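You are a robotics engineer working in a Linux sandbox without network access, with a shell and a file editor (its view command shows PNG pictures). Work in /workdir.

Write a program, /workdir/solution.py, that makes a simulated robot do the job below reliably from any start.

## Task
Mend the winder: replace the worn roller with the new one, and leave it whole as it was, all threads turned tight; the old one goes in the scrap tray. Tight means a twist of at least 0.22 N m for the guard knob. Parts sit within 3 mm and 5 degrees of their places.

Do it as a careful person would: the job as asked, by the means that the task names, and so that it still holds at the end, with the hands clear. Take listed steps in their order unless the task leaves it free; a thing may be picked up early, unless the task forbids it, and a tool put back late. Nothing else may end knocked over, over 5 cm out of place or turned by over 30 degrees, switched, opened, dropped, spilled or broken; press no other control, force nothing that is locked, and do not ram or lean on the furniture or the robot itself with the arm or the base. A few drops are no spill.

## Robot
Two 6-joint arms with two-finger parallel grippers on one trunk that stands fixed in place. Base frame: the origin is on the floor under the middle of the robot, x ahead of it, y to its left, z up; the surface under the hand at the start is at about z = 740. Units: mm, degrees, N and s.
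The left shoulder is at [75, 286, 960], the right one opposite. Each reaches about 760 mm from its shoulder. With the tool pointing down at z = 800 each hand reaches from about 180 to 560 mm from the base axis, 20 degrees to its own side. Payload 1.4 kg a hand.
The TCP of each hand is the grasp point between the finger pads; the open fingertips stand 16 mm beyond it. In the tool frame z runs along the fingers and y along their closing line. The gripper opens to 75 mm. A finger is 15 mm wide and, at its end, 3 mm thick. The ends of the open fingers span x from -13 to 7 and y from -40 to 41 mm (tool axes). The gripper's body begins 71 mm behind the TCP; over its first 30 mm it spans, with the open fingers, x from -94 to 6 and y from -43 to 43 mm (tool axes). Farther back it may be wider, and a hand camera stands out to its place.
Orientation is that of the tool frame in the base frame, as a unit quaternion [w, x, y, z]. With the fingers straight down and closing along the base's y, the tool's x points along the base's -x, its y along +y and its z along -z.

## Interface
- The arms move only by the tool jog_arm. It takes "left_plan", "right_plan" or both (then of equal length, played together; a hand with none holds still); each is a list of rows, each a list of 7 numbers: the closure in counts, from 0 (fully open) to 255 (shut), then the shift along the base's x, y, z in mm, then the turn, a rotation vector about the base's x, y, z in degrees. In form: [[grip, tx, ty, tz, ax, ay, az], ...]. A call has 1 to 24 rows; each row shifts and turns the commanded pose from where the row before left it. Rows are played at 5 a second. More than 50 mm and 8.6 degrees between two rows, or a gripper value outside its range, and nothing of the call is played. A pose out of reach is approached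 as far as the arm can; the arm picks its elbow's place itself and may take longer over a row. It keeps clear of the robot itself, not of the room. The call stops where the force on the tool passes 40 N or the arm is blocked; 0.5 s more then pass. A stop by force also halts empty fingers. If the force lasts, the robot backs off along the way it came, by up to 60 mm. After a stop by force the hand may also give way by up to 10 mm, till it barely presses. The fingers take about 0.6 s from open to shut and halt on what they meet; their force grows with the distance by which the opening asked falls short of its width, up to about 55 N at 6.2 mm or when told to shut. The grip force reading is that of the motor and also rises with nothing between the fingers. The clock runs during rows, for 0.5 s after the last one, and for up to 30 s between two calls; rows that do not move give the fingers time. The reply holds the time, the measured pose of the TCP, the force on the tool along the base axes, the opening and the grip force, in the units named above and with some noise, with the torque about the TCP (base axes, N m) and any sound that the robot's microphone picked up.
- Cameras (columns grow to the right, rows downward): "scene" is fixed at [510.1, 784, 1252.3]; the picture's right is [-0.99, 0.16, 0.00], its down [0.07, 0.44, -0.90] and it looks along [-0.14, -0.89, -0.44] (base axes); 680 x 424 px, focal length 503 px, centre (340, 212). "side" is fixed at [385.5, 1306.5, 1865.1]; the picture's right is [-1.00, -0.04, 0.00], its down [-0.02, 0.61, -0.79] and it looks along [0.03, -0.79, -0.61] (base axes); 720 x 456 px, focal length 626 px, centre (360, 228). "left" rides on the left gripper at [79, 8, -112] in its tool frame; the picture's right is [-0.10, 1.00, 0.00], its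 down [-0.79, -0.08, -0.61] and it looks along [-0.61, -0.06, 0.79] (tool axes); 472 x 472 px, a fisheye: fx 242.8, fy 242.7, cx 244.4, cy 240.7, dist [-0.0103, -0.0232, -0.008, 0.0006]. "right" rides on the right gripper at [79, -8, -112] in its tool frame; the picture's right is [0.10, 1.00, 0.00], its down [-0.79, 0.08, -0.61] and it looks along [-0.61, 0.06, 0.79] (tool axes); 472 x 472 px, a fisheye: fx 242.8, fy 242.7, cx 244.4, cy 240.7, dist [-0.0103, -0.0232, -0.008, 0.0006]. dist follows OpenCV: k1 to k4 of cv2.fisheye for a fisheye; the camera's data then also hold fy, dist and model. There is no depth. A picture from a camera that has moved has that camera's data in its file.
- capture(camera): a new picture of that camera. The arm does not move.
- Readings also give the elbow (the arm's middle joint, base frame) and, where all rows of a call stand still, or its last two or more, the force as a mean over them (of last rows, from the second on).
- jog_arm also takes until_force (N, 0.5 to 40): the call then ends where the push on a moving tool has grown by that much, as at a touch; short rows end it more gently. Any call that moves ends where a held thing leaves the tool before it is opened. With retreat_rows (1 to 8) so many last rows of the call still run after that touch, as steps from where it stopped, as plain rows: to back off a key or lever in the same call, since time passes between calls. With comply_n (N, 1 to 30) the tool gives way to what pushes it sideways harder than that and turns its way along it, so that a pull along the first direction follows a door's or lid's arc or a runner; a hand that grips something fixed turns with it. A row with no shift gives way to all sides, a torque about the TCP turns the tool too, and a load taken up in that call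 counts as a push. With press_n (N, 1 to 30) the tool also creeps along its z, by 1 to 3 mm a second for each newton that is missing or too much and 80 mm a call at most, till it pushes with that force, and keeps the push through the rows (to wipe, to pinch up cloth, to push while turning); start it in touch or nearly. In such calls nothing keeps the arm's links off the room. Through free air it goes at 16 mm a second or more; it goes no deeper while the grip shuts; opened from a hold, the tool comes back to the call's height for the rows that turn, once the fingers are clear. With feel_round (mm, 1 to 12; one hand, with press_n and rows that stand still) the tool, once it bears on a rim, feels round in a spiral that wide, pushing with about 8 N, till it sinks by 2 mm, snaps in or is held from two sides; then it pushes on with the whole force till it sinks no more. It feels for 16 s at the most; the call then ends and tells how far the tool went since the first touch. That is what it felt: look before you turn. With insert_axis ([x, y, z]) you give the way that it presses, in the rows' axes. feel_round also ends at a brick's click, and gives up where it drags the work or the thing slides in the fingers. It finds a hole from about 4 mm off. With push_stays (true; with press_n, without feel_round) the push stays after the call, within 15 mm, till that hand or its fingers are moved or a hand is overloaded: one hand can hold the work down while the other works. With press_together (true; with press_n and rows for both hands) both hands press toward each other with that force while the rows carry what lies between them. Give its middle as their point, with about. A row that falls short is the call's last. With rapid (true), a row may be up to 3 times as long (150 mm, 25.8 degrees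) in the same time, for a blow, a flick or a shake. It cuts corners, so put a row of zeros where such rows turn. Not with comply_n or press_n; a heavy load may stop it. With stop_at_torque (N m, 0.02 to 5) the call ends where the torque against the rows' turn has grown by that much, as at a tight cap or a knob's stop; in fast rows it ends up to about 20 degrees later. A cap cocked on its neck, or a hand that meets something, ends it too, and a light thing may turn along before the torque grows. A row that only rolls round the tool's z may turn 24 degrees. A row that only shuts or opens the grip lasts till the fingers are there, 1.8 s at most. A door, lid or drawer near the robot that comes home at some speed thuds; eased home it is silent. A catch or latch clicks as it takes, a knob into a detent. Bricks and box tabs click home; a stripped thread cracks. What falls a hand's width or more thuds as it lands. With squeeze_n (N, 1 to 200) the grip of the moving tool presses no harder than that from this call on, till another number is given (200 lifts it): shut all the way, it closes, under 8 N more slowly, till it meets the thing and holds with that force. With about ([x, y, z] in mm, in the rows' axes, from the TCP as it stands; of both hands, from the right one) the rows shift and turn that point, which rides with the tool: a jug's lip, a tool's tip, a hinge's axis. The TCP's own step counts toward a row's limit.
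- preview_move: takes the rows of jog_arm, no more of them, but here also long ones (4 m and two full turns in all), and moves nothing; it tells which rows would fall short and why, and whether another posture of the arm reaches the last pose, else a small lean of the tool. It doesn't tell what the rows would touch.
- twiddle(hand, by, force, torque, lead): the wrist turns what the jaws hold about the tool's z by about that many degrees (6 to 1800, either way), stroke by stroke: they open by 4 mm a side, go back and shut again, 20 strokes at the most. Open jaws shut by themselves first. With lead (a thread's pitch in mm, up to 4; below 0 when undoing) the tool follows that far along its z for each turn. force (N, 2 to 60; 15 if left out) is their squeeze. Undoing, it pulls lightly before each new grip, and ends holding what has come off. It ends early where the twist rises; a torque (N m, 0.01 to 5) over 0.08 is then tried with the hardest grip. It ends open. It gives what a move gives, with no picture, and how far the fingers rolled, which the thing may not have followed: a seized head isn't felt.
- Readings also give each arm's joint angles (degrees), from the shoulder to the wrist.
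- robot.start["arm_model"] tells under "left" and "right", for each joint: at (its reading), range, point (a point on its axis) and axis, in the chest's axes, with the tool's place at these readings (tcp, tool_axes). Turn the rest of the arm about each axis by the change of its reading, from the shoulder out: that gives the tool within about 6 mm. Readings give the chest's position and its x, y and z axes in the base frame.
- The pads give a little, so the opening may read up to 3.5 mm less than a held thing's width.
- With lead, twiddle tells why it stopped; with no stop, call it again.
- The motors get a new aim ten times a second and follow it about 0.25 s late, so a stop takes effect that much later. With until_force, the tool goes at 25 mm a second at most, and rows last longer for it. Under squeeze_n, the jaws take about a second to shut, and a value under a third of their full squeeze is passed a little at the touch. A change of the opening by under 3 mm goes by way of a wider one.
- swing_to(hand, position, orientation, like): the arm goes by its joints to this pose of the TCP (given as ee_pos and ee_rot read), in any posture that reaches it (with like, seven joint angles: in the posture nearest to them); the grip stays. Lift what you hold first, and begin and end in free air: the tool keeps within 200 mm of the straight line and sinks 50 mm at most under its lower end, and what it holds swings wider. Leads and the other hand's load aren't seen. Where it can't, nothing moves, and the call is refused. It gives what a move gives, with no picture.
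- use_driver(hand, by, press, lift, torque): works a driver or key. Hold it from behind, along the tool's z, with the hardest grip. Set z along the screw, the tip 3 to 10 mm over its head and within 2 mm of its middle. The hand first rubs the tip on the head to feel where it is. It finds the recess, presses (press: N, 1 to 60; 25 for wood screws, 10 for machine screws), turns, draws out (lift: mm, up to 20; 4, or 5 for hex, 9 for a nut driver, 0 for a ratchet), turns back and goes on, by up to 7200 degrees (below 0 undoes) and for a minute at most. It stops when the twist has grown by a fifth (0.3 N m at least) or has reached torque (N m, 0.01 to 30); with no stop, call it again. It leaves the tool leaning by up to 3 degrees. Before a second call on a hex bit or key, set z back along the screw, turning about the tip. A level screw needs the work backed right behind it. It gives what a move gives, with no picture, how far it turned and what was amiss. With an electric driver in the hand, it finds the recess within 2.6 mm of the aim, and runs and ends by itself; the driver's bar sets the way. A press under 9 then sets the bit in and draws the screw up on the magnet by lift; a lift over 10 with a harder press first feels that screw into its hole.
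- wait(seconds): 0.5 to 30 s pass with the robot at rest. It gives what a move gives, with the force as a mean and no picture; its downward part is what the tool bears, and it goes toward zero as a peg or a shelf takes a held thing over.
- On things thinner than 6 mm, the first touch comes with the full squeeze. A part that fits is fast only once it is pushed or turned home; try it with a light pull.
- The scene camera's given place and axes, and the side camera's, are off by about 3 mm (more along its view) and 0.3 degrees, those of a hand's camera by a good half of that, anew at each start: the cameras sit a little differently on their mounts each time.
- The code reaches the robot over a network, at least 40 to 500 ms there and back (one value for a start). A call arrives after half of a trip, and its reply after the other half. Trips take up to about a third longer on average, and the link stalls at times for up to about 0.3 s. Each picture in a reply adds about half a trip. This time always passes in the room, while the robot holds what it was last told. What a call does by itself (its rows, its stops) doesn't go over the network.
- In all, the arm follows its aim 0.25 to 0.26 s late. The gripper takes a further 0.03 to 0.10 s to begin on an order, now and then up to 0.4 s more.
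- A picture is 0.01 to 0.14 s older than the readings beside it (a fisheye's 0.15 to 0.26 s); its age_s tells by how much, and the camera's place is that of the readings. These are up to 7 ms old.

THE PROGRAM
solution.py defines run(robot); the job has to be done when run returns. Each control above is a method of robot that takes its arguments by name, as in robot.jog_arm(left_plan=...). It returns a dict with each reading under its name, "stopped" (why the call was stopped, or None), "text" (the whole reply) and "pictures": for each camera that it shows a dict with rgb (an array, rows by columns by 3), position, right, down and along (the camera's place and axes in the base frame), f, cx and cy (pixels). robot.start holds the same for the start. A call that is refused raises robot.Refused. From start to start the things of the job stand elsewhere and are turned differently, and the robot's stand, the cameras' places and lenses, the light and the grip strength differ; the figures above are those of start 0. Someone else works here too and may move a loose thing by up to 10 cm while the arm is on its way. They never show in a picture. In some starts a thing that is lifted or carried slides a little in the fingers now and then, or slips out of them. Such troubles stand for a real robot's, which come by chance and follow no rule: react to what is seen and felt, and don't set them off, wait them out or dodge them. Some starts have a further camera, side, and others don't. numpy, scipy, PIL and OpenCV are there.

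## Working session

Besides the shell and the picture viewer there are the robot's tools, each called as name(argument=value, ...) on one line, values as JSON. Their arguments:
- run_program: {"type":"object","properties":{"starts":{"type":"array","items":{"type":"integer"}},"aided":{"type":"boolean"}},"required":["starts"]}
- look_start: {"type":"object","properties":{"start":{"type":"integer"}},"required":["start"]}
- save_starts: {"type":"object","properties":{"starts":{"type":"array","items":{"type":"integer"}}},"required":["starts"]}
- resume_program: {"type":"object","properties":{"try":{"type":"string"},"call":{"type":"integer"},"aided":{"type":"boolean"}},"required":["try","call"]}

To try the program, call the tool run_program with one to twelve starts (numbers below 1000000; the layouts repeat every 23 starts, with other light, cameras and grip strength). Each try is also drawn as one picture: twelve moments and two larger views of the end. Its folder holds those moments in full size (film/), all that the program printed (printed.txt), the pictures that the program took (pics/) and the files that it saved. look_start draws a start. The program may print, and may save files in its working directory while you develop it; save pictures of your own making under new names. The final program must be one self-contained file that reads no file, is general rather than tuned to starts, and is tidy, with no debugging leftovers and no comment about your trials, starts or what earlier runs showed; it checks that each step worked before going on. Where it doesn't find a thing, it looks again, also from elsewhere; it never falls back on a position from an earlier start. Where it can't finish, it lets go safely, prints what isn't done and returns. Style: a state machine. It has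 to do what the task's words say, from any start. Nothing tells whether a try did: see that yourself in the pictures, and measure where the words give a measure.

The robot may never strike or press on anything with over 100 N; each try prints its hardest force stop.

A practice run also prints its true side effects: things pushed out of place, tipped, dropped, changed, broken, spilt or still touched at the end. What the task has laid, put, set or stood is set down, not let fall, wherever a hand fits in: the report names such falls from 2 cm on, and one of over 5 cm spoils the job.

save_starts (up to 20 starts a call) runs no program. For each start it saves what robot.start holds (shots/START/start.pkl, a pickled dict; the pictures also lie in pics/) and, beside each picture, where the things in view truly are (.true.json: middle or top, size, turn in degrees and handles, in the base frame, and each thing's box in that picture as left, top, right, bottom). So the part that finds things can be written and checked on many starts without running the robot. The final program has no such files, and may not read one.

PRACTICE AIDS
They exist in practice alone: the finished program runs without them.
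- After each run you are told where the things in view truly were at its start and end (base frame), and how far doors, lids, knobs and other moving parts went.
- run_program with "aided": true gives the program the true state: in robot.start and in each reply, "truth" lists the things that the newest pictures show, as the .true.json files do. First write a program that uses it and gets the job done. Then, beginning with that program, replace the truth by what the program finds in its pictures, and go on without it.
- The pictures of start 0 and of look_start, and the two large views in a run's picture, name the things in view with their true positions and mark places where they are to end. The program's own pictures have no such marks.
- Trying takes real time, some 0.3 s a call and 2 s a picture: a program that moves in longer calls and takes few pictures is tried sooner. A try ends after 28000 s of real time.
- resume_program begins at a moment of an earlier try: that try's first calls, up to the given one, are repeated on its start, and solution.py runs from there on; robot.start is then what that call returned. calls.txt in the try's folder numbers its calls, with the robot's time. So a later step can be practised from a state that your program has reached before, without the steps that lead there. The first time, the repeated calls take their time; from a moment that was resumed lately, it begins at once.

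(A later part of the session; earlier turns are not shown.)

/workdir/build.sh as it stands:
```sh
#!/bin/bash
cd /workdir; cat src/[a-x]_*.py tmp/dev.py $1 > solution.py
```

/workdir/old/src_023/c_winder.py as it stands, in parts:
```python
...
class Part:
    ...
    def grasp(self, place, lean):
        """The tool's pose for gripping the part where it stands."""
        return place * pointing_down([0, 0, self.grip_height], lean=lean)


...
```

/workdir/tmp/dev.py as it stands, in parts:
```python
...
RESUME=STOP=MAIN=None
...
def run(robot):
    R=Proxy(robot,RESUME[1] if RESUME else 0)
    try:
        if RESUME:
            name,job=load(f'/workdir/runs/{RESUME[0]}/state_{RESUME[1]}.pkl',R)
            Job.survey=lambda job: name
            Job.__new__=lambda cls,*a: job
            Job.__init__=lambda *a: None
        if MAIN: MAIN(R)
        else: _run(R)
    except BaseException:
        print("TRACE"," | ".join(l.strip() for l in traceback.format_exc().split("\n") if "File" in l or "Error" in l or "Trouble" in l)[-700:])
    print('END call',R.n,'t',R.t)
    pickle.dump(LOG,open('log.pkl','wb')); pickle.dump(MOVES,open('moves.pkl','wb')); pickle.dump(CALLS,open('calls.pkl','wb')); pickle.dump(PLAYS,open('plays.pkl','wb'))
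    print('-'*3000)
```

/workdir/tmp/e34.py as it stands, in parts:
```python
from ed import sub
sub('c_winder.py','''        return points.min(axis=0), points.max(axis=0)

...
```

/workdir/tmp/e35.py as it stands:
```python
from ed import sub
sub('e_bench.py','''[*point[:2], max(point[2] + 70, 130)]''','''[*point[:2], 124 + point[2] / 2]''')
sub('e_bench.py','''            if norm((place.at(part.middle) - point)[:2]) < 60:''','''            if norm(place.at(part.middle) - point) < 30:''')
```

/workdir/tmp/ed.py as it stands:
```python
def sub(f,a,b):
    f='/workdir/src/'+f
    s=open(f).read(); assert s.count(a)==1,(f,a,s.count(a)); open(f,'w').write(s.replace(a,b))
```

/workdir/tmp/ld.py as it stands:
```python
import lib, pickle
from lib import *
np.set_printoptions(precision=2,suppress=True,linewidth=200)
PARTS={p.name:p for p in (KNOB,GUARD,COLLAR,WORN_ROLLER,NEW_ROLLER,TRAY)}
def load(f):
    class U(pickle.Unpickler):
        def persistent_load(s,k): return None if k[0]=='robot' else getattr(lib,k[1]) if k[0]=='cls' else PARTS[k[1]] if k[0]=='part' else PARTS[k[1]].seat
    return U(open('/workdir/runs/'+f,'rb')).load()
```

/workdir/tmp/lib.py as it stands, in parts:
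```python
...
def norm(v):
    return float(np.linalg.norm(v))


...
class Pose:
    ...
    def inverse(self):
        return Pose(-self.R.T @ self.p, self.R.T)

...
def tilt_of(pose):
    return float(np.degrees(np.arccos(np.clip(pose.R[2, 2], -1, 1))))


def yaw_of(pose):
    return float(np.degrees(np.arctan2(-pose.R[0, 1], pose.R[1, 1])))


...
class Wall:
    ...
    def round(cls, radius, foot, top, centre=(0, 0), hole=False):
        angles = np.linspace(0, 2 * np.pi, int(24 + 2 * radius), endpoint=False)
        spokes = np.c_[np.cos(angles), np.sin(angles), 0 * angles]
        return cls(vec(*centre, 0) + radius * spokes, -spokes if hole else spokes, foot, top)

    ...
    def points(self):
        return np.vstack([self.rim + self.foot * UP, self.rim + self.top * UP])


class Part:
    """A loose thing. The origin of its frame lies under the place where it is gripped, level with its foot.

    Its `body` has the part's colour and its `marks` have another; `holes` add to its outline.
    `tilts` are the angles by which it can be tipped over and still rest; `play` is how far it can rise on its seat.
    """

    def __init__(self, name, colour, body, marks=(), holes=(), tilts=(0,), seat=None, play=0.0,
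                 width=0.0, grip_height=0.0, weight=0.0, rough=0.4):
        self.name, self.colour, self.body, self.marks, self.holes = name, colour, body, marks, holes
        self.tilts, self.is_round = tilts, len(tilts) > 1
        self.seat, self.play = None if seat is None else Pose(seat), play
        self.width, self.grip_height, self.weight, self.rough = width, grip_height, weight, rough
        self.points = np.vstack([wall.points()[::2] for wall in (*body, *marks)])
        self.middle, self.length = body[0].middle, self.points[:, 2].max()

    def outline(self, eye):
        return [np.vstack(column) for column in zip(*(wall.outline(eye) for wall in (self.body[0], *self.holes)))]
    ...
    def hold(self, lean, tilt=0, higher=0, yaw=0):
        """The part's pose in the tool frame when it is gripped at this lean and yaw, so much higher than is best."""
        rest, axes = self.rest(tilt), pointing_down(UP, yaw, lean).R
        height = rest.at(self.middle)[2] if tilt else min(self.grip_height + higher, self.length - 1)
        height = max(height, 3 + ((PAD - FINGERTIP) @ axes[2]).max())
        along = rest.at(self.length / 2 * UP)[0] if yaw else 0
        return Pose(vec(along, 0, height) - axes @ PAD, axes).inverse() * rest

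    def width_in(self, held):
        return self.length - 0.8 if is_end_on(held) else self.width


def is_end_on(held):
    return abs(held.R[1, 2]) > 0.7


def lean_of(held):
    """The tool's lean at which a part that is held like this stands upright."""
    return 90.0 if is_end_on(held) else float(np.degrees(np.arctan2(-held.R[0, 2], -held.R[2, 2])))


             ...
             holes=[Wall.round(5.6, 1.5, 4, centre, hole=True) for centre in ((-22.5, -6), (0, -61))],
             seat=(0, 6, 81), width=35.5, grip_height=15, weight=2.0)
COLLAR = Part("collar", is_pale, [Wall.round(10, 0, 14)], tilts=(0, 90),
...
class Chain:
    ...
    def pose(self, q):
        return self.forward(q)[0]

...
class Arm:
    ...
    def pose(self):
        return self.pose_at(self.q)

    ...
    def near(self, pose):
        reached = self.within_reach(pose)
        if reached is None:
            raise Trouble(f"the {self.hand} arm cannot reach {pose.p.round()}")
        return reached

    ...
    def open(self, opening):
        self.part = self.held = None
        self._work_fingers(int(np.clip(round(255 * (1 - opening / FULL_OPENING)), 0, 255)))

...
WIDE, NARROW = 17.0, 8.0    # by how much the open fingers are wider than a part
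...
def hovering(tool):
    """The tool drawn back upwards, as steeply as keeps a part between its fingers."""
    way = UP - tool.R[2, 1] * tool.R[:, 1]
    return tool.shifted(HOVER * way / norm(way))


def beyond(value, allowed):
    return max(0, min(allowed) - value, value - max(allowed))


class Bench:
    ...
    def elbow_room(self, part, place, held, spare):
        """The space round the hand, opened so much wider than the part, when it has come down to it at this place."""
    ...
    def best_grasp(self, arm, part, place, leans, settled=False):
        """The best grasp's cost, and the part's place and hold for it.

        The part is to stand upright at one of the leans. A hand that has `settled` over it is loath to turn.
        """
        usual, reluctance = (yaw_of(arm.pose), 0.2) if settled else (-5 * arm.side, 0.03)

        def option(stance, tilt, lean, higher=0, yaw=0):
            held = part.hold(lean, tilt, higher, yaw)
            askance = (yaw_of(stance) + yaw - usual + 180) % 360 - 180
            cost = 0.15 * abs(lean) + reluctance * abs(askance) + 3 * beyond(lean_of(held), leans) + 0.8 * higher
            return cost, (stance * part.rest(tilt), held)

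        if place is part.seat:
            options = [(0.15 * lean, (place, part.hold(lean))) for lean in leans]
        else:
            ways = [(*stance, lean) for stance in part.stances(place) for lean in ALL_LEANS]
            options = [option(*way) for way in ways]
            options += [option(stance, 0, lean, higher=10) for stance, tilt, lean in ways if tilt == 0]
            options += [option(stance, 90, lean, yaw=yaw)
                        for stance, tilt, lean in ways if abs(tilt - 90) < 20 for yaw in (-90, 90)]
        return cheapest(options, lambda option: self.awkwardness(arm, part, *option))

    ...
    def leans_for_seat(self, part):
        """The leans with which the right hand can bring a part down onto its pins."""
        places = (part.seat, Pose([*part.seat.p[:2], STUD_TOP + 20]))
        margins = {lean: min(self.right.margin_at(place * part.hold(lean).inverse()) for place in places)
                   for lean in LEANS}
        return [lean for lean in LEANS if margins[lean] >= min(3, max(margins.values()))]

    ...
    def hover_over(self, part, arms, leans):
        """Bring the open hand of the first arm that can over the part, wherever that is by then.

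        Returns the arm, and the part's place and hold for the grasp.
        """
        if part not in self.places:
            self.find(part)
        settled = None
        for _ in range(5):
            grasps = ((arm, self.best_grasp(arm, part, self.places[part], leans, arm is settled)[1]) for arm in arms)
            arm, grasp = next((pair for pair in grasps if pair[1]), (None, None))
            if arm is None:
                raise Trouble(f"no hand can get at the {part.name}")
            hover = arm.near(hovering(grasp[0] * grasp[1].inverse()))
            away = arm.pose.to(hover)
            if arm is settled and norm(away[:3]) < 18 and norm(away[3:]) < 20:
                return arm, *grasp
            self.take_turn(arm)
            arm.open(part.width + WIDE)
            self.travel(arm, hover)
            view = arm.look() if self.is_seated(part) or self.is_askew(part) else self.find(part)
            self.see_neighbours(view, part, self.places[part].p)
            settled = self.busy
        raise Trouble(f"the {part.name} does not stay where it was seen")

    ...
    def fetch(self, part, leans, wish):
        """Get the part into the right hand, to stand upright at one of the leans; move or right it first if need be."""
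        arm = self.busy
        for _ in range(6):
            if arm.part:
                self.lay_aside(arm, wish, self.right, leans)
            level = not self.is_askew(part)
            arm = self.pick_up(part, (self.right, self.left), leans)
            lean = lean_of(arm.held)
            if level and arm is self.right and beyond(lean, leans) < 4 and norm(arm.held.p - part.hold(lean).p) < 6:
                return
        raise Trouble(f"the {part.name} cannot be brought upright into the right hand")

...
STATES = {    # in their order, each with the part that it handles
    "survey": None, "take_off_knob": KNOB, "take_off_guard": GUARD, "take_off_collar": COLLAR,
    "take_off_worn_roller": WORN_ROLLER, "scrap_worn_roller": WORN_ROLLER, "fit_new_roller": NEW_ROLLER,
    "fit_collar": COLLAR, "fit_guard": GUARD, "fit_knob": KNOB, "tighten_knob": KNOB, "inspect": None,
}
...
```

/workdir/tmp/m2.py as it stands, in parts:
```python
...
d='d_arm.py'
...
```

View /workdir/tmp/k33.png

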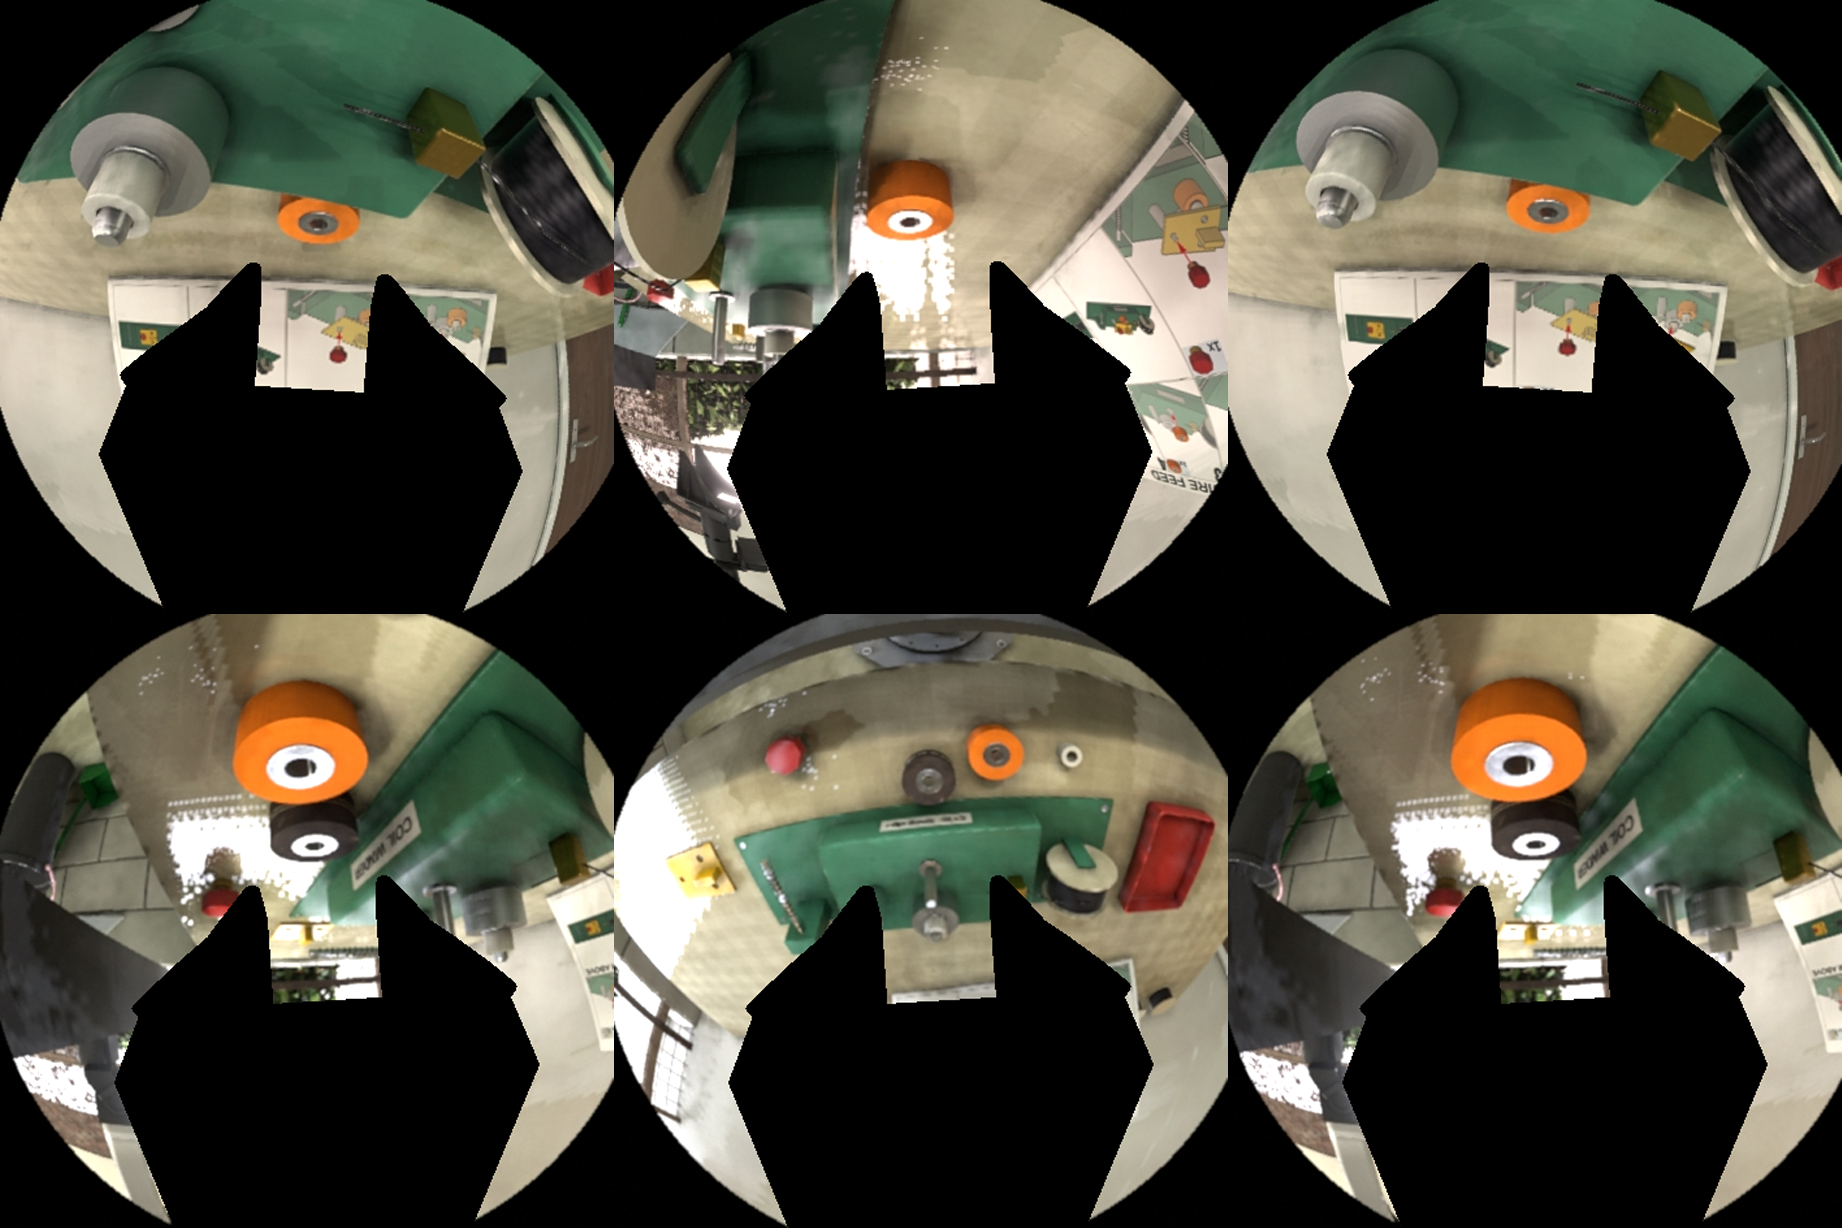

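```bash
cd /workdir/tmp && cat > e36.py <<'E'
from ed import sub
sub('c_winder.py','''    `tilts` are the angles by which it can be tipped over and still rest; `play` is how far it can rise on its seat.
''','''    `tilts` are the angles by which it can be tipped over and still rest; `play` is how far it can rise on its seat.
    The fingers span its `width` when they close along its y, as they usually do, and its `thickness` along its x.
''')
sub('c_winder.py','''                 width=0.0, grip_height=0.0, weight=0.0, rough=0.4):''','''                 width=0.0, thickness=None, grip_height=0.0, weight=0.0, rough=0.4):''')
sub('c_winder.py','''        self.middle, self.length = body[0].middle, self.points[:, 2].max()
''','''        self.middle, self.length = body[0].middle, self.points[:, 2].max()
        self.spans = (thickness or width, width, self.length - 0.8)
''')
sub('c_winder.py','''        return self.length - 0.8 if is_end_on(held) else self.width


def is_end_on(held):
    return abs(held.R[1, 2]) > 0.7
''','''        return self.spans[abs(held.R[1]).argmax()]
''')
sub('c_winder.py','''    """The tool's lean at which a part that is held like this stands upright."""
    return 90.0 if is_end_on(held) else float(''','''    """The tool's lean at which a part that is held like this stands upright; 90 if it is held by its ends."""
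    return 90.0 if abs(held.R[1, 2]) > 0.7 else float(''')
sub('c_winder.py','''width=35.5, grip_height=15''','''width=35.5, thickness=7.5, grip_height=15''')
sub('e_bench.py','''            cost = 0.15 * abs(lean) + reluctance * abs(askance) + 3 * beyond(lean_of(held), leans) + 0.8 * higher
''','''            cost = 0.15 * abs(lean) + reluctance * abs(askance) + 3 * beyond(lean_of(held), leans) + 0.8 * higher
            cost += 100 * (tilt == 0 and yaw != 0)
''')
sub('e_bench.py','''            options += [option(stance, 90, lean, yaw=yaw)
                        for stance, tilt, lean in ways if abs(tilt - 90) < 20 for yaw in (-90, 90)]
''','''            options += [option(stance, 90 * part.is_round, lean, yaw=yaw) for stance, tilt, lean in ways
                        if abs(tilt - 90) < 20 or not part.is_round for yaw in (-90, 90)]
''')
sub('e_bench.py','''            hover = arm.near(hovering(grasp[0] * grasp[1].inverse()))
''','''            tool = grasp[0] * grasp[1].inverse()
            hover = arm.near(hovering(tool))
''')
sub('e_bench.py','''            settled = self.busy
''','''            if norm(arm.pose.p - hover.p) > 30:    # the hand had to go elsewhere to see the part
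                self.failed_grasps.append(tool)
            settled, arms = self.busy, sorted(arms, key=lambda other: other is not arm)
''')
sub('e_bench.py','''            if level and arm is self.right and beyond(lean, leans) < 4 and norm(arm.held.p - part.hold(lean).p) < 6:
''','''            usual = part.width_in(arm.held) == part.width and norm(arm.held.p - part.hold(lean).p) < 6
            if level and usual and arm is self.right and beyond(lean, leans) < 4:
''')
E
python e36.py; grep -n is_end_on ../src/*.py; cat ../src/[a-x]_*.py > lib.py; ls ../runs/035_start3/state* ../runs/035_start8/state_3* ../runs/035_start8/state_1* ../runs/035_start4/state_1* | tr '\n' ' '; cat > g34.py <<'E'
from ld import *
import glob,time,sys
def last(r): return r+'/state_%d.pkl'%max(int(x.split('_')[-1][:-4]) for x in glob.glob(f'/workdir/runs/{r}/state_*.pkl'))
for f in map(last,('033_start0','033_start6','035_start3','035_start8')):
    name,job=load(f); part=STATES[name]; t=time.time()
    print(f,name,job.places[part].p,round(yaw_of(job.places[part])),tilt_of(job.places[part]))
    for arm in (job.right,job.left):
        c,g=job.best_grasp(arm,part,job.places[part],job.leans_for_seat(part))
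        print('  ',arm.hand,c,g and (round(yaw_of(g[0]*g[1].inverse())),round(lean_of(g[1])),part.width_in(g[1]),job.elbow_room(part,*g,WIDE)),time.time()-t)
E
python g34.py
```

```text
../runs/035_start3/state_10.pkl ../runs/035_start3/state_103.pkl ../runs/035_start3/state_132.pkl ../runs/035_start3/state_142.pkl ../runs/035_start3/state_152.pkl ../runs/035_start3/state_162.pkl ../runs/035_start3/state_172.pkl ../runs/035_start3/state_2.pkl ../runs/035_start4/state_111.pkl ../runs/035_start4/state_131.pkl ../runs/035_start4/state_152.pkl ../runs/035_start4/state_173.pkl ../runs/035_start4/state_199.pkl ../runs/035_start8/state_126.pkl ../runs/035_start8/state_146.pkl ../runs/035_start8/state_166.pkl ../runs/035_start8/state_190.pkl ../runs/035_start8/state_341.pkl ../runs/035_start8/state_372.pkl ../runs/035_start8/state_382.pkl ../runs/035_start8/state_392.pkl 033_start0/state_142.pkl take_off_knob [-20.24 -62.64  85.  ] 0 5.915117333884395e-06
   right 1.0179258918275207 (20, 0, 32.6, 12.616880423001144) 0.05023646354675293
   left 8.414960779584884 (10, 40, 32.6, 10.567212186913427) 0.6144113540649414
033_start6/state_405.pkl fit_guard [130.88  -0.04   0.  ] -21 0.0009005260249829731
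   right inf None 0.4215865135192871
   left inf None 0.8385114669799805
035_start3/state_172.pkl take_off_guard [ -1.45 -88.24  54.45] -4 19.17578936457132
   right 110.45349626109109 (-91, 0, 7.5, 6.348513315251158) 0.1061408519744873
   left inf None 0.2807009220123291
035_start8/state_412.pkl fit_guard [  11.76 -186.77    4.  ] -1 0.0005362017974322878
   right 102.96279310783589 (-91, 0, 7.5, 14.105028984390714) 0.11450815200805664
   left inf None 0.40157151222229004
```

```bash
cd /workdir && for a in "035_start3 132" "035_start8 372" "035_start4 199" "035_start8 190"; do set -- $a; grep "STATE.* call $2 " runs/$1/printed.txt | head -1; done; cat > tmp/eres.py <<'E'
import re
CASES=[('035_start3',132,'take_off_collar'),('035_start8',372,'fit_knob'),('035_start4',199,'fit_collar'),('035_start8',190,'fit_new_roller')]
_run2=run
def run(robot):
    global RESUME,STOP
    def t(r,c): return float(re.search(r'STATE \w+ call %d t ([\d.]+)'%c,open(f'/workdir/runs/{r}/printed.txt').read()).group(1))
    r,c,STOP=min(CASES,key=lambda k:abs(t(*k[:2])-robot.start['t'])); RESUME=(r,c); print('RESUME',RESUME)
    _run2(robot)
E
sed -i "s/print('-'\*3000)/print('-'*1600)/" tmp/dev.py; ./build.sh tmp/eres.py
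```

```text
STATE take_off_guard call 132 t 321.1
STATE fit_guard call 372 t 816.3
STATE scrap_worn_roller call 199 t 449.3
STATE take_off_worn_roller call 190 t 458.1
```

resume_program(try="035_start3", call=132)

```text
start 3: the program ran to its end; ended at 539 s after 103 calls; force stops 0; side effects: none; picture: runs/036_start3/film.png
truly, at the start (base frame, mm): roller middle [480.0, -476.0, 752.0], turned 67.0 degrees; idler wheel middle [458.0, -150.0, 795.0], turned -90.0 degrees; spacer collar middle [413.0, -150.0, 814.0], turned -90.0 degrees; spacer collar middle [458.0, -150.0, 814.0], turned -90.0 degrees; roller guard middle [435.0, -172.0, 833.0], turned -90.0 degrees; guard knob middle [435.0, -205.0, 838.0], turned -90.0 degrees; worn roller middle [413.0, -150.0, 795.0], turned -90.0 degrees; scrap tray top [435.0, 140.0, 744.0], turned 0.0 degrees; scrap tray middle [435.0, 140.0, 754.0], turned 0.0 degrees; leaflet middle [692.0, -244.0, 873.0], turned -81.0 degrees
truly, at the end (base frame, mm): roller middle [480.0, -476.0, 752.0], turned 67.0 degrees; idler wheel middle [457.0, -150.0, 795.0], turned -90.0 degrees; spacer collar middle [413.0, -150.0, 814.0], turned -90.0 degrees; spacer collar middle [458.0, -150.0, 814.0], turned -90.0 degrees; roller guard middle [435.0, -263.0, 812.0], turned -98.0 degrees; guard knob middle [312.0, -199.0, 753.0], turned -123.0 degrees; worn roller middle [412.0, -150.0, 795.0], turned -90.0 degrees; scrap tray top [435.0, 140.0, 744.0], turned 0.0 degrees; leaflet middle [692.0, -244.0, 873.0], turned -81.0 degrees; scrap tray middle [435.0, 140.0, 754.0], turned 0.0 degrees
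0 call 207 r n 166 d 1.2 at [-13.3 -83.2 120.6] -94
  pic 21 call 210 r n 158 d 0.4 at [  0.2 -84.6  84.4] -94
   between guard 0.55 0.37
take_off_guard: the fingers have missed the guard
  pic 22 call 218 r n 96 d 2.2 at [  -0.7 -114.   154.9] 80
  pic 23 call 220 r n 224 d 2.2 at [  -0.6 -115.9  157.2] 10
  pic 24 call 222 r n 134 d 1.7 at [  -4.1 -112.7  154. ] -60
   placed [(np.float64(0.58), array([   7., -103.,   42.]), 0), (np.float64(0.89), array([   1., -114.,   63.]), 20)]
STATE take_off_guard call 222 t 512.9
  pic 25 call 226 r n 115 d 0.6 at [-12.3 -79.8 116.1] -94
  pic 26 call 229 r n 50 d 0.4 at [  1.7 -78.8  82.8] -93
   between guard 0.44 0.2
take_off_guard: the guard is not between the fingers
Not done: take off guard, take off collar, take off worn roller, scrap worn roller, fit new roller, fit collar, fit guard, fit knob, tighten knob, inspect
END call 235 t 539.2
-------------------------------------------------------------------------------------------------------------------------------------------------------------------------------------------------------------------------------------------------------------------------------------------------------------------------------------------------------------------------------------------------------------------------------------------------------------------------------------------------------------------------------------------------------------------------------------------------------------------------------------------------------------------------------------------------------------------------------------------------------------------------------------------------------------------------------------------------------------------------------------------------------------------------------------------------------------------------------------------------------------------------------------------------------------------------------------------------------------------------------------------------------------------------------------------------------------------------------------------------------------------------------------------------------------------------------------------------------------------------------------------------------------------------------------------------------------------------------------------------------------------------------------------------------------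---------------------------------------------------------------------------------------------------
```

resume_program(try="035_start8", call=372)

```text
start 8: the program ran to its end; ended at 1099 s after 140 calls; force stops 0; side effects: none; picture: runs/037_start8/film.png
truly, at the start (base frame, mm): roller middle [266.0, 12.0, 752.0], turned -24.0 degrees; idler wheel middle [408.0, -50.0, 795.0], turned -90.0 degrees; spacer collar middle [363.0, -50.0, 814.0], turned -90.0 degrees; spacer collar middle [408.0, -50.0, 814.0], turned -90.0 degrees; roller guard middle [385.0, -72.0, 833.0], turned -90.0 degrees; guard knob middle [385.0, -105.0, 838.0], turned -90.0 degrees; worn roller middle [363.0, -50.0, 795.0], turned -90.0 degrees; scrap tray top [385.0, 240.0, 744.0], turned 0.0 degrees; scrap tray middle [385.0, 240.0, 754.0], turned 0.0 degrees
truly, at the end (base frame, mm): roller middle [363.0, -49.0, 795.0], turned -104.0 degrees; idler wheel middle [408.0, -50.0, 795.0], turned -90.0 degrees; spacer collar middle [362.0, -49.0, 814.0], turned -86.0 degrees; spacer collar middle [408.0, -50.0, 814.0], turned -90.0 degrees; roller guard middle [405.0, -264.0, 756.0], turned -92.0 degrees; guard knob middle [240.0, -157.0, 753.0], turned 38.0 degrees; worn roller middle [390.0, 241.0, 756.0], turned -37.0 degrees; scrap tray top [385.0, 240.0, 744.0], turned 0.0 degrees; scrap tray middle [385.0, 240.0, 754.0], turned 0.0 degrees; leaflet middle [719.0, 75.0, 873.0], turned -85.0 degrees
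 r n 90 d 1.8 at [  18.3 -193.4   70.5] 88
  pic 27 call 478 r n 86 d 0.6 at [  25.6 -194.2   29.7] 89
   between guard 0.68 0.95
fit_guard: the fingers have missed the guard
  pic 28 call 487 r n 71 d 1.2 at [  16.6 -215.2  125.3] 80
  pic 29 call 489 r n 177 d 0.9 at [  20.2 -216.4  127. ] 10
  pic 30 call 491 r n 85 d 1.5 at [  17.6 -215.4  126.4] -60
   placed [(np.float64(0.93), array([  21., -215.,    6.]), 0), (np.float64(0.89), array([  21., -215.,    6.]), 2)]
STATE fit_guard call 491 t 1057.2
  pic 31 call 494 r n 73 d 1.2 at [  22.3 -184.8   71.7] -92
  pic 32 call 497 r n 209 d 1.3 at [  21.2 -186.6  176.5] 0
  pic 33 call 501 r n 105 d 1.7 at [  20.6 -186.6   71.7] -91
  pic 34 call 504 r n 94 d 0.6 at [  24.4 -189.2   32.9] -93
   between guard 0.76 0.48
fit_guard: the fingers have missed the guard
Not done: fit guard, fit knob, tighten knob, inspect
END call 512 t 1098.5
-------------------------------------------------------------------------------------------------------------------------------------------------------------------------------------------------------------------------------------------------------------------------------------------------------------------------------------------------------------------------------------------------------------------------------------------------------------------------------------------------------------------------------------------------------------------------------------------------------------------------------------------------------------------------------------------------------------------------------------------------------------------------------------------------------------------------------------------------------------------------------------------------------------------------------------------------------------------------------------------------------------------------------------------------------------------------------------------------------------------------------------------------------------------------------------------------------------------------------------------------------------------------------------------------------------------------------------------------------------------------------------------------------------------------------------------------------------------------------------------------------------------------------------------------------------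---------------------------------------------------------------------------------------------------
```

resume_program(try="035_start4", call=199)

```text
start 4: the program ran to its end; ended at 660 s after 97 calls; force stops 0; side effects: worn roller was dropped, not set down; picture: runs/038_start4/film.png
truly, at the start (base frame, mm): roller middle [583.0, -31.0, 752.0], turned 155.0 degrees; idler wheel middle [508.0, -100.0, 795.0], turned -90.0 degrees; spacer collar middle [463.0, -100.0, 814.0], turned -90.0 degrees; spacer collar middle [508.0, -100.0, 814.0], turned -90.0 degrees; roller guard middle [485.0, -122.0, 833.0], turned -90.0 degrees; guard knob middle [485.0, -155.0, 838.0], turned -90.0 degrees; worn roller middle [463.0, -100.0, 795.0], turned -90.0 degrees; scrap tray top [485.0, 190.0, 744.0], turned 0.0 degrees; scrap tray middle [485.0, 190.0, 754.0], turned 0.0 degrees
truly, at the end (base frame, mm): roller middle [463.0, -100.0, 795.0], turned 123.0 degrees; idler wheel middle [508.0, -100.0, 795.0], turned -90.0 degrees; spacer collar middle [365.0, -62.0, 747.0], turned -105.0 degrees; spacer collar middle [508.0, -100.0, 814.0], turned -90.0 degrees; roller guard middle [383.0, -390.0, 752.0], turned -90.0 degrees; guard knob middle [363.0, -155.0, 753.0], turned -98.0 degrees; worn roller middle [475.0, 174.0, 756.0], turned -89.0 degrees; scrap tray top [485.0, 190.0, 744.0], turned 0.0 degrees; scrap tray middle [485.0, 190.0, 754.0], turned 0.0 degrees; leaflet middle [802.0, -2.0, 873.0], turned -74.0 degrees
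  between new roller 0.46 0.87
  pic 16 call 271 r n 73 d 0.4 at [  13.4 -328.    18.5] -1
   grasp new roller 0.68 [ 0.44 -0.17 -0.    0.    0.   -0.  ] lean 10 tilt 0 gap 42.8
  pic 17 call 273 r n 93 d 0.7 at [  13.1 -327.7   44.1] -1
   hold new roller [0.92 0.91 0.91 0.34] [ 1.07  0.21 -2.02  0.28  2.11 -0.  ]
  pic 18 call 277 r n 152 d 4.1 at [-29.5  -2.5 119. ] 0
   hold new roller [0.91 0.9  0.91 0.9 ] [ 0.05  0.08 -6.92  0.6   0.83 -0.  ]
  pic 19 call 279 r n 148 d 1.0 at [-25.7  -0.7 118.9] -1
   over 87.0 [-20.76   0.82  92.98] [-0.96 -0.27 -2.01 -0.4  -0.22  0.23]
   in [-22.44   0.41  77.14] [0.5, 0.3, -0.9]
   lowered 0 [ 0.64  0.83 -1.03]
  pic 20 call 296 r n 154 d 0.6 at [-25.4   2.1 117.3] -1
STATE fit_collar call 296 t 660.0
TRACE File "solution.py", line 1868, in run | File "solution.py", line 1783, in run | File "solution.py", line 1852, in g
END call 296 t 660.0
-------------------------------------------------------------------------------------------------------------------------------------------------------------------------------------------------------------------------------------------------------------------------------------------------------------------------------------------------------------------------------------------------------------------------------------------------------------------------------------------------------------------------------------------------------------------------------------------------------------------------------------------------------------------------------------------------------------------------------------------------------------------------------------------------------------------------------------------------------------------------------------------------------------------------------------------------------------------------------------------------------------------------------------------------------------------------------------------------------------------------------------------------------------------------------------------------------------------------------------------------------------------------------------------------------------------------------------------------------------------------------------------------------------------------------------------------------------------------------------------------------------------------------------------------------------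---------------------------------------------------------------------------------------------------
```

resume_program(try="035_start8", call=190)

```text
start 8: the program ran to its end; ended at 522 s after 32 calls; force stops 0; side effects: none; picture: runs/039_start8/film.png
truly, at the start (base frame, mm): roller middle [266.0, 12.0, 752.0], turned -24.0 degrees; idler wheel middle [408.0, -50.0, 795.0], turned -90.0 degrees; spacer collar middle [363.0, -50.0, 814.0], turned -90.0 degrees; spacer collar middle [408.0, -50.0, 814.0], turned -90.0 degrees; roller guard middle [385.0, -72.0, 833.0], turned -90.0 degrees; guard knob middle [385.0, -105.0, 838.0], turned -90.0 degrees; worn roller middle [363.0, -50.0, 795.0], turned -90.0 degrees; scrap tray top [385.0, 240.0, 744.0], turned 0.0 degrees; scrap tray middle [385.0, 240.0, 754.0], turned 0.0 degrees
truly, at the end (base frame, mm): roller middle [229.0, 32.0, 752.0], turned -26.0 degrees; idler wheel middle [408.0, -50.0, 795.0], turned -90.0 degrees; spacer collar middle [269.0, 81.0, 747.0], turned -16.0 degrees; spacer collar middle [408.0, -50.0, 814.0], turned -90.0 degrees; roller guard middle [348.0, -346.0, 752.0], turned -90.0 degrees; guard knob middle [267.0, -104.0, 753.0], turned 38.0 degrees; worn roller middle [380.0, 242.0, 756.0], turned 53.0 degrees; scrap tray top [385.0, 240.0, 744.0], turned 0.0 degrees; scrap tray middle [385.0, 240.0, 754.0], turned 0.0 degrees; leaflet middle [719.0, 75.0, 873.0], turned -85.0 degrees
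 pic 2 call 202 l n 121 d 4.4 at [-97.8   9.4  65.9] -80
  pic 3 call 205 l n 64 d 1.1 at [-101.5    4.7   27.3] -80
   between worn roller 0.59 0.65
  pic 4 call 208 l n 53 d 0.2 at [-102.6    7.3   21.9] -80
   grasp worn roller 0.48 [-2.14 -0.87  0.   -0.   -0.    0.  ] lean 15 tilt 0 gap 43.0
  pic 5 call 210 l n 93 d 1.4 at [-103.     8.9   47.7] -80
   hold worn roller [0.63 0.63 0.26 0.19] [ 0.2   0.17  0.14 -0.21 -0.45 -0.  ]
  pic 6 call 214 l n 115 d 1.9 at [ -9.1 293.7  81.4] 0
   hold worn roller [0.87 0.88 0.87 0.31] [-0.3   0.6   0.1  -0.51 -1.4   0.  ]
  pic 7 call 215 l n 114 d 0.2 at [ -9.1 293.7  81.2] 0
   lowered 1 [-1.57  0.82 -4.08]
  pic 8 call 222 l n 98 d 0.7 at [ -5.8 294.2  67.6] 0
STATE fit_new_roller call 222 t 522.1
TRACE File "solution.py", line 1868, in run | File "solution.py", line 1783, in run | File "solution.py", line 1852, in g
END call 222 t 522.1
-------------------------------------------------------------------------------------------------------------------------------------------------------------------------------------------------------------------------------------------------------------------------------------------------------------------------------------------------------------------------------------------------------------------------------------------------------------------------------------------------------------------------------------------------------------------------------------------------------------------------------------------------------------------------------------------------------------------------------------------------------------------------------------------------------------------------------------------------------------------------------------------------------------------------------------------------------------------------------------------------------------------------------------------------------------------------------------------------------------------------------------------------------------------------------------------------------------------------------------------------------------------------------------------------------------------------------------------------------------------------------------------------------------------------------------------------------------------------------------------------------------------------------------------------------------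---------------------------------------------------------------------------------------------------
```

```bash
cd /workdir && cp old/final_032.py solution.py; for r in runs/03[6-9]_start*; do echo "== $r"; sed 's/np.float64//g;s/array//g' $r/printed.txt | grep -v '^---' | cut -c1-140; done
```

```text
== runs/036_start3
RESUME ('035_start3', 132)
STATE take_off_guard call 132 t 321.2
  pic 0 call 135 r n 119 d 0.8 at [-17.1 -80.2 119.8] -91
  pic 1 call 138 r n 60 d 0.2 at [ -6.  -79.8  81.3] -90
   between guard 0.39 0.22
take_off_guard: the guard is not between the fingers
  pic 2 call 144 r n 98 d 3.1 at [  -1.8 -114.1  153.3] 80
  pic 3 call 146 r n 233 d 3.0 at [  -4.  -119.   156.3] 10
  pic 4 call 148 r n 130 d 1.9 at [  -5.9 -114.3  155. ] -60
   placed [((0.58), ([   2., -103.,   42.]), 0), ((0.89), ([  -3., -115.,   63.]), 19)]
STATE take_off_guard call 148 t 353.9
  pic 5 call 153 r n 97 d 2.5 at [-14.  -91.1 118.2] 88
  pic 6 call 156 r n 85 d 0.5 at [ -4.3 -90.4  80.1] 88
   between guard 0.53 0.89
take_off_guard: the fingers have missed the guard
  pic 7 call 163 r n 101 d 2.0 at [  -2.9 -113.7  155.6] 80
  pic 8 call 165 r n 230 d 2.4 at [  -3.2 -117.2  156. ] 10
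  pic 9 call 167 r n 136 d 2.1 at [  -4.9 -113.3  155.6] -60
   placed [((0.58), ([   4., -104.,   42.]), 0), ((0.9), ([  -2., -115.,   63.]), 19)]
STATE take_off_guard call 167 t 393.8
  pic 10 call 171 r n 114 d 0.5 at [-15.8 -81.2 117.6] -93
  pic 11 call 174 r n 55 d 0.7 at [ -1.1 -80.9  81.7] -92
   between guard 0.4 0.21
take_off_guard: the guard is not between the fingers
  pic 12 call 180 r n 96 d 2.6 at [   0.  -114.2  153.3] 80
  pic 13 call 182 r n 222 d 2.0 at [  -0.2 -116.1  158.7] 10
  pic 14 call 184 r n 136 d 1.6 at [  -3.2 -113.5  156.8] -60
   placed [((0.57), ([   5., -103.,   42.]), 0), ((0.88), ([  -1., -114.,   63.]), 19)]
STATE take_off_guard call 184 t 431.3
  pic 15 call 189 r n 97 d 2.9 at [-10.5 -90.7 118.3] 87
  pic 16 call 192 r n 57 d 0.3 at [ -0.8 -91.   80.4] 86
   between guard 0.5 0.88
take_off_guard: the fingers have missed the guard
  pic 17 call 199 r n 102 d 1.8 at [   1.1 -111.8  156.2] 80
  pic 18 call 201 r n 221 d 1.6 at [   0.2 -116.7  155.9] 10
  pic 19 call 203 r n 131 d 1.4 at [  -3.  -114.4  155.8] -60
   placed [((0.57), ([   5., -103.,   42.]), 0), ((0.89), ([  -1., -115.,   64.]), 19)]
STATE take_off_guard call 203 t 471.6
  pic 20 call 207 r n 166 d 1.2 at [-13.3 -83.2 120.6] -94
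  pic 21 call 210 r n 158 d 0.4 at [  0.2 -84.6  84.4] -94
   between guard 0.55 0.37
take_off_guard: the fingers have missed the guard
  pic 22 call 218 r n 96 d 2.2 at [  -0.7 -114.   154.9] 80
  pic 23 call 220 r n 224 d 2.2 at [  -0.6 -115.9  157.2] 10
  pic 24 call 222 r n 134 d 1.7 at [  -4.1 -112.7  154. ] -60
   placed [((0.58), ([   7., -103.,   42.]), 0), ((0.89), ([   1., -114.,   63.]), 20)]
STATE take_off_guard call 222 t 512.9
  pic 25 call 226 r n 115 d 0.6 at [-12.3 -79.8 116.1] -94
  pic 26 call 229 r n 50 d 0.4 at [  1.7 -78.8  82.8] -93
   between guard 0.44 0.2
take_off_guard: the guard is not between the fingers
Not done: take off guard, take off collar, take off worn roller, scrap worn roller, fit new roller, fit collar, fit guard, fit knob, tighten
END call 235 t 539.2
== runs/037_start8
RESUME ('035_start8', 372)
STATE fit_guard call 372 t 816.4
  pic 0 call 375 r n 67 d 1.0 at [   9.7 -184.6   66.4] -91
  pic 1 call 378 r n 213 d 1.0 at [  12.5 -185.9  175.4] 0
  pic 2 call 382 r n 88 d 1.7 at [  13.4 -194.5   63.7] 89
  pic 3 call 385 r n 76 d 0.2 at [  14.6 -192.2   25.9] 88
   between guard 0.35 0.91
fit_guard: the fingers have missed the guard
  pic 4 call 394 r n 71 d 1.4 at [  11.1 -212.4  122.6] 80
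  pic 5 call 396 r n 183 d 1.1 at [  14.8 -213.9  126. ] 10
  pic 6 call 398 r n 80 d 1.5 at [  10.7 -213.5  123.6] -60
   placed [((0.92), ([  15., -214.,    6.]), 0), ((0.88), ([  15., -214.,    7.]), 2)]
STATE fit_guard call 398 t 865.8
  pic 7 call 401 r n 75 d 1.4 at [  18.2 -184.5   71.6] -93
  pic 8 call 404 r n 220 d 0.9 at [  16.6 -186.5  174.1] 0
  pic 9 call 408 r n 45 d 0.8 at [  15.  -187.5   70.7] -93
  pic 10 call 411 r n 92 d 0.4 at [  21.2 -188.6   32.5] -92
   between guard 0.75 0.48
fit_guard: the fingers have missed the guard
  pic 11 call 420 r n 72 d 0.8 at [  14.4 -214.8  127.3] 80
  pic 12 call 422 r n 182 d 1.1 at [  18.9 -214.8  128.1] 10
  pic 13 call 424 r n 91 d 1.4 at [  12.9 -214.4  126.9] -60
   placed [((0.94), ([  18., -215.,    6.]), 0), ((0.9), ([  18., -215.,    6.]), 1)]
STATE fit_guard call 424 t 920.1
  pic 14 call 429 r n 91 d 1.7 at [  19.2 -193.3   69.3] 88
  pic 15 call 432 r n 80 d 0.4 at [  22.4 -194.    31.1] 88
   between guard 0.63 0.95
fit_guard: the fingers have missed the guard
  pic 16 call 440 r n 70 d 1.4 at [  15.6 -214.2  126.9] 80
  pic 17 call 442 r n 183 d 0.5 at [  19.4 -216.   127. ] 10
  pic 18 call 444 r n 90 d 1.3 at [  16.2 -215.6  126.9] -60
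   placed [((0.94), ([  19., -214.,    2.]), 0), ((0.9), ([  18., -215.,    6.]), 1)]
STATE fit_guard call 444 t 960.8
  pic 19 call 447 r n 68 d 0.8 at [  18.8 -183.5   67.9] -92
  pic 20 call 450 r n 203 d 1.4 at [  19.8 -187.2  176. ] 0
  pic 21 call 454 r n 105 d 1.5 at [  19.7 -188.1   66.7] -93
  pic 22 call 457 r n 92 d 0.7 at [  22.9 -187.8   29. ] -92
   between guard 0.56 0.45
fit_guard: the fingers have missed the guard
  pic 23 call 466 r n 70 d 0.8 at [  17.2 -213.9  125.6] 80
  pic 24 call 468 r n 184 d 1.2 at [  19.8 -215.2  126.6] 10
  pic 25 call 470 r n 81 d 1.5 at [  15.8 -214.6  123.7] -60
   placed [((0.93), ([  20., -215.,    6.]), 0), ((0.88), ([  20., -215.,    7.]), 2)]
STATE fit_guard call 470 t 1014.7
  pic 26 call 475 r n 90 d 1.8 at [  18.3 -193.4   70.5] 88
  pic 27 call 478 r n 86 d 0.6 at [  25.6 -194.2   29.7] 89
   between guard 0.68 0.95
fit_guard: the fingers have missed the guard
  pic 28 call 487 r n 71 d 1.2 at [  16.6 -215.2  125.3] 80
  pic 29 call 489 r n 177 d 0.9 at [  20.2 -216.4  127. ] 10
  pic 30 call 491 r n 85 d 1.5 at [  17.6 -215.4  126.4] -60
   placed [((0.93), ([  21., -215.,    6.]), 0), ((0.89), ([  21., -215.,    6.]), 2)]
STATE fit_guard call 491 t 1057.2
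  pic 31 call 494 r n 73 d 1.2 at [  22.3 -184.8   71.7] -92
  pic 32 call 497 r n 209 d 1.3 at [  21.2 -186.6  176.5] 0
  pic 33 call 501 r n 105 d 1.7 at [  20.6 -186.6   71.7] -91
  pic 34 call 504 r n 94 d 0.6 at [  24.4 -189.2   32.9] -93
   between guard 0.76 0.48
fit_guard: the fingers have missed the guard
Not done: fit guard, fit knob, tighten knob, inspect
END call 512 t 1098.5
== runs/038_start4
RESUME ('035_start4', 199)
STATE fit_new_roller call 199 t 449.5
  pic 0 call 204 r n 0 d 1.8 at [90.6 71.1 76.1] 10
  pic 1 call 210 l n 0 d 1.4 at [109.8  78.1  68.6] -70
  pic 2 call 215 l n 33 d 2.2 at [92.8 67.3 70.1] 0
  pic 3 call 217 l n 0 d 0.3 at [89.  66.7 31.1] 0
  pic 4 call 220 l n 0 d 0.1 at [87.7 67.3 27.9] 0
   grasp new roller 0.0 [0. 0. 0. 0. 0. 0.] lean 35 tilt 0 gap 43.2
   STOP 221 stopped in row 10 (left hand): the held thing left the tool; the commanded pose is now the measured one
fit_new_roller: the left arm was stopped: stopped in row 10 (left hand): the held thing left the tool; the commanded pose is now the measure
  pic 5 call 228 l n 39 d 3.1 at [ 89.4  71.6 123.8] -77
  pic 6 call 230 l n 26 d 1.2 at [ 95.1  69.4 127.8] -12
  pic 7 call 232 l n 48 d 3.3 at [ 93.3  72.5 127.1] 60
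   placed [((0.92), ([93., 65., 12.]), 0), ((0.87), ([92., 65., 13.]), 3)]
STATE fit_new_roller call 232 t 533.1
  pic 8 call 239 r n 61 d 3.3 at [83.1 57.6 66. ] 30
  pic 9 call 242 r n 17 d 0.5 at [89.7 62.2 41.5] 30
  pic 10 call 250 r n 0 d 0.2 at [87.  61.3 34.6] 30
   grasp new roller 0.0 [0. 0. 0. 0. 0. 0.] lean 35 tilt 0 gap 42.5
  pic 11 call 252 r n 58 d 0.8 at [84.3 60.  60.8] 30
   hold new roller [0.66 0.69 0.32 0.29] [ 0.69 -0.77 -0.03  0.48  1.27 -0.  ]
  pic 12 call 256 r n 104 d 9.3 at [   8.  -323.4   65.8] 0
   hold new roller [0.71 0.73 0.34 0.33] [ 0.79 -1.14 -0.43  0.99  0.79 -0.  ]
   lowered 0 [-4.35  1.91  0.64]
  pic 13 call 262 r n 104 d 1.1 at [  12.3 -330.5   83.2] 1
  pic 14 call 265 r n 107 d 1.3 at [  17.3 -329.9   66.6] 0
  pic 15 call 267 r n 73 d 0.7 at [  20.7 -330.7   25.3] 0
   between new roller 0.46 0.87
  pic 16 call 271 r n 73 d 0.4 at [  13.4 -328.    18.5] -1
   grasp new roller 0.68 [ 0.44 -0.17 -0.    0.    0.   -0.  ] lean 10 tilt 0 gap 42.8
  pic 17 call 273 r n 93 d 0.7 at [  13.1 -327.7   44.1] -1
   hold new roller [0.92 0.91 0.91 0.34] [ 1.07  0.21 -2.02  0.28  2.11 -0.  ]
  pic 18 call 277 r n 152 d 4.1 at [-29.5  -2.5 119. ] 0
   hold new roller [0.91 0.9  0.91 0.9 ] [ 0.05  0.08 -6.92  0.6   0.83 -0.  ]
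  pic 19 call 279 r n 148 d 1.0 at [-25.7  -0.7 118.9] -1
   over 87.0 [-20.76   0.82  92.98] [-0.96 -0.27 -2.01 -0.4  -0.22  0.23]
   in [-22.44   0.41  77.14] [0.5, 0.3, -0.9]
   lowered 0 [ 0.64  0.83 -1.03]
  pic 20 call 296 r n 154 d 0.6 at [-25.4   2.1 117.3] -1
STATE fit_collar call 296 t 660.0
TRACE File "solution.py", line 1868, in run | File "solution.py", line 1783, in run | File "solution.py", line 1852, in g
END call 296 t 660.0
== runs/039_start8
RESUME ('035_start8', 190)
STATE scrap_worn_roller call 190 t 458.2
  pic 0 call 197 l n 41 d 13.6 at [-117.2   20.5   60.1] -71
  pic 1 call 199 l n 182 d 7.2 at [-92.   11.  169.3] 1
  pic 2 call 202 l n 121 d 4.4 at [-97.8   9.4  65.9] -80
  pic 3 call 205 l n 64 d 1.1 at [-101.5    4.7   27.3] -80
   between worn roller 0.59 0.65
  pic 4 call 208 l n 53 d 0.2 at [-102.6    7.3   21.9] -80
   grasp worn roller 0.48 [-2.14 -0.87  0.   -0.   -0.    0.  ] lean 15 tilt 0 gap 43.0
  pic 5 call 210 l n 93 d 1.4 at [-103.     8.9   47.7] -80
   hold worn roller [0.63 0.63 0.26 0.19] [ 0.2   0.17  0.14 -0.21 -0.45 -0.  ]
  pic 6 call 214 l n 115 d 1.9 at [ -9.1 293.7  81.4] 0
   hold worn roller [0.87 0.88 0.87 0.31] [-0.3   0.6   0.1  -0.51 -1.4   0.  ]
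  pic 7 call 215 l n 114 d 0.2 at [ -9.1 293.7  81.2] 0
   lowered 1 [-1.57  0.82 -4.08]
  pic 8 call 222 l n 98 d 0.7 at [ -5.8 294.2  67.6] 0
STATE fit_new_roller call 222 t 522.1
TRACE File "solution.py", line 1868, in run | File "solution.py", line 1783, in run | File "solution.py", line 1852, in g
END call 222 t 522.1
```

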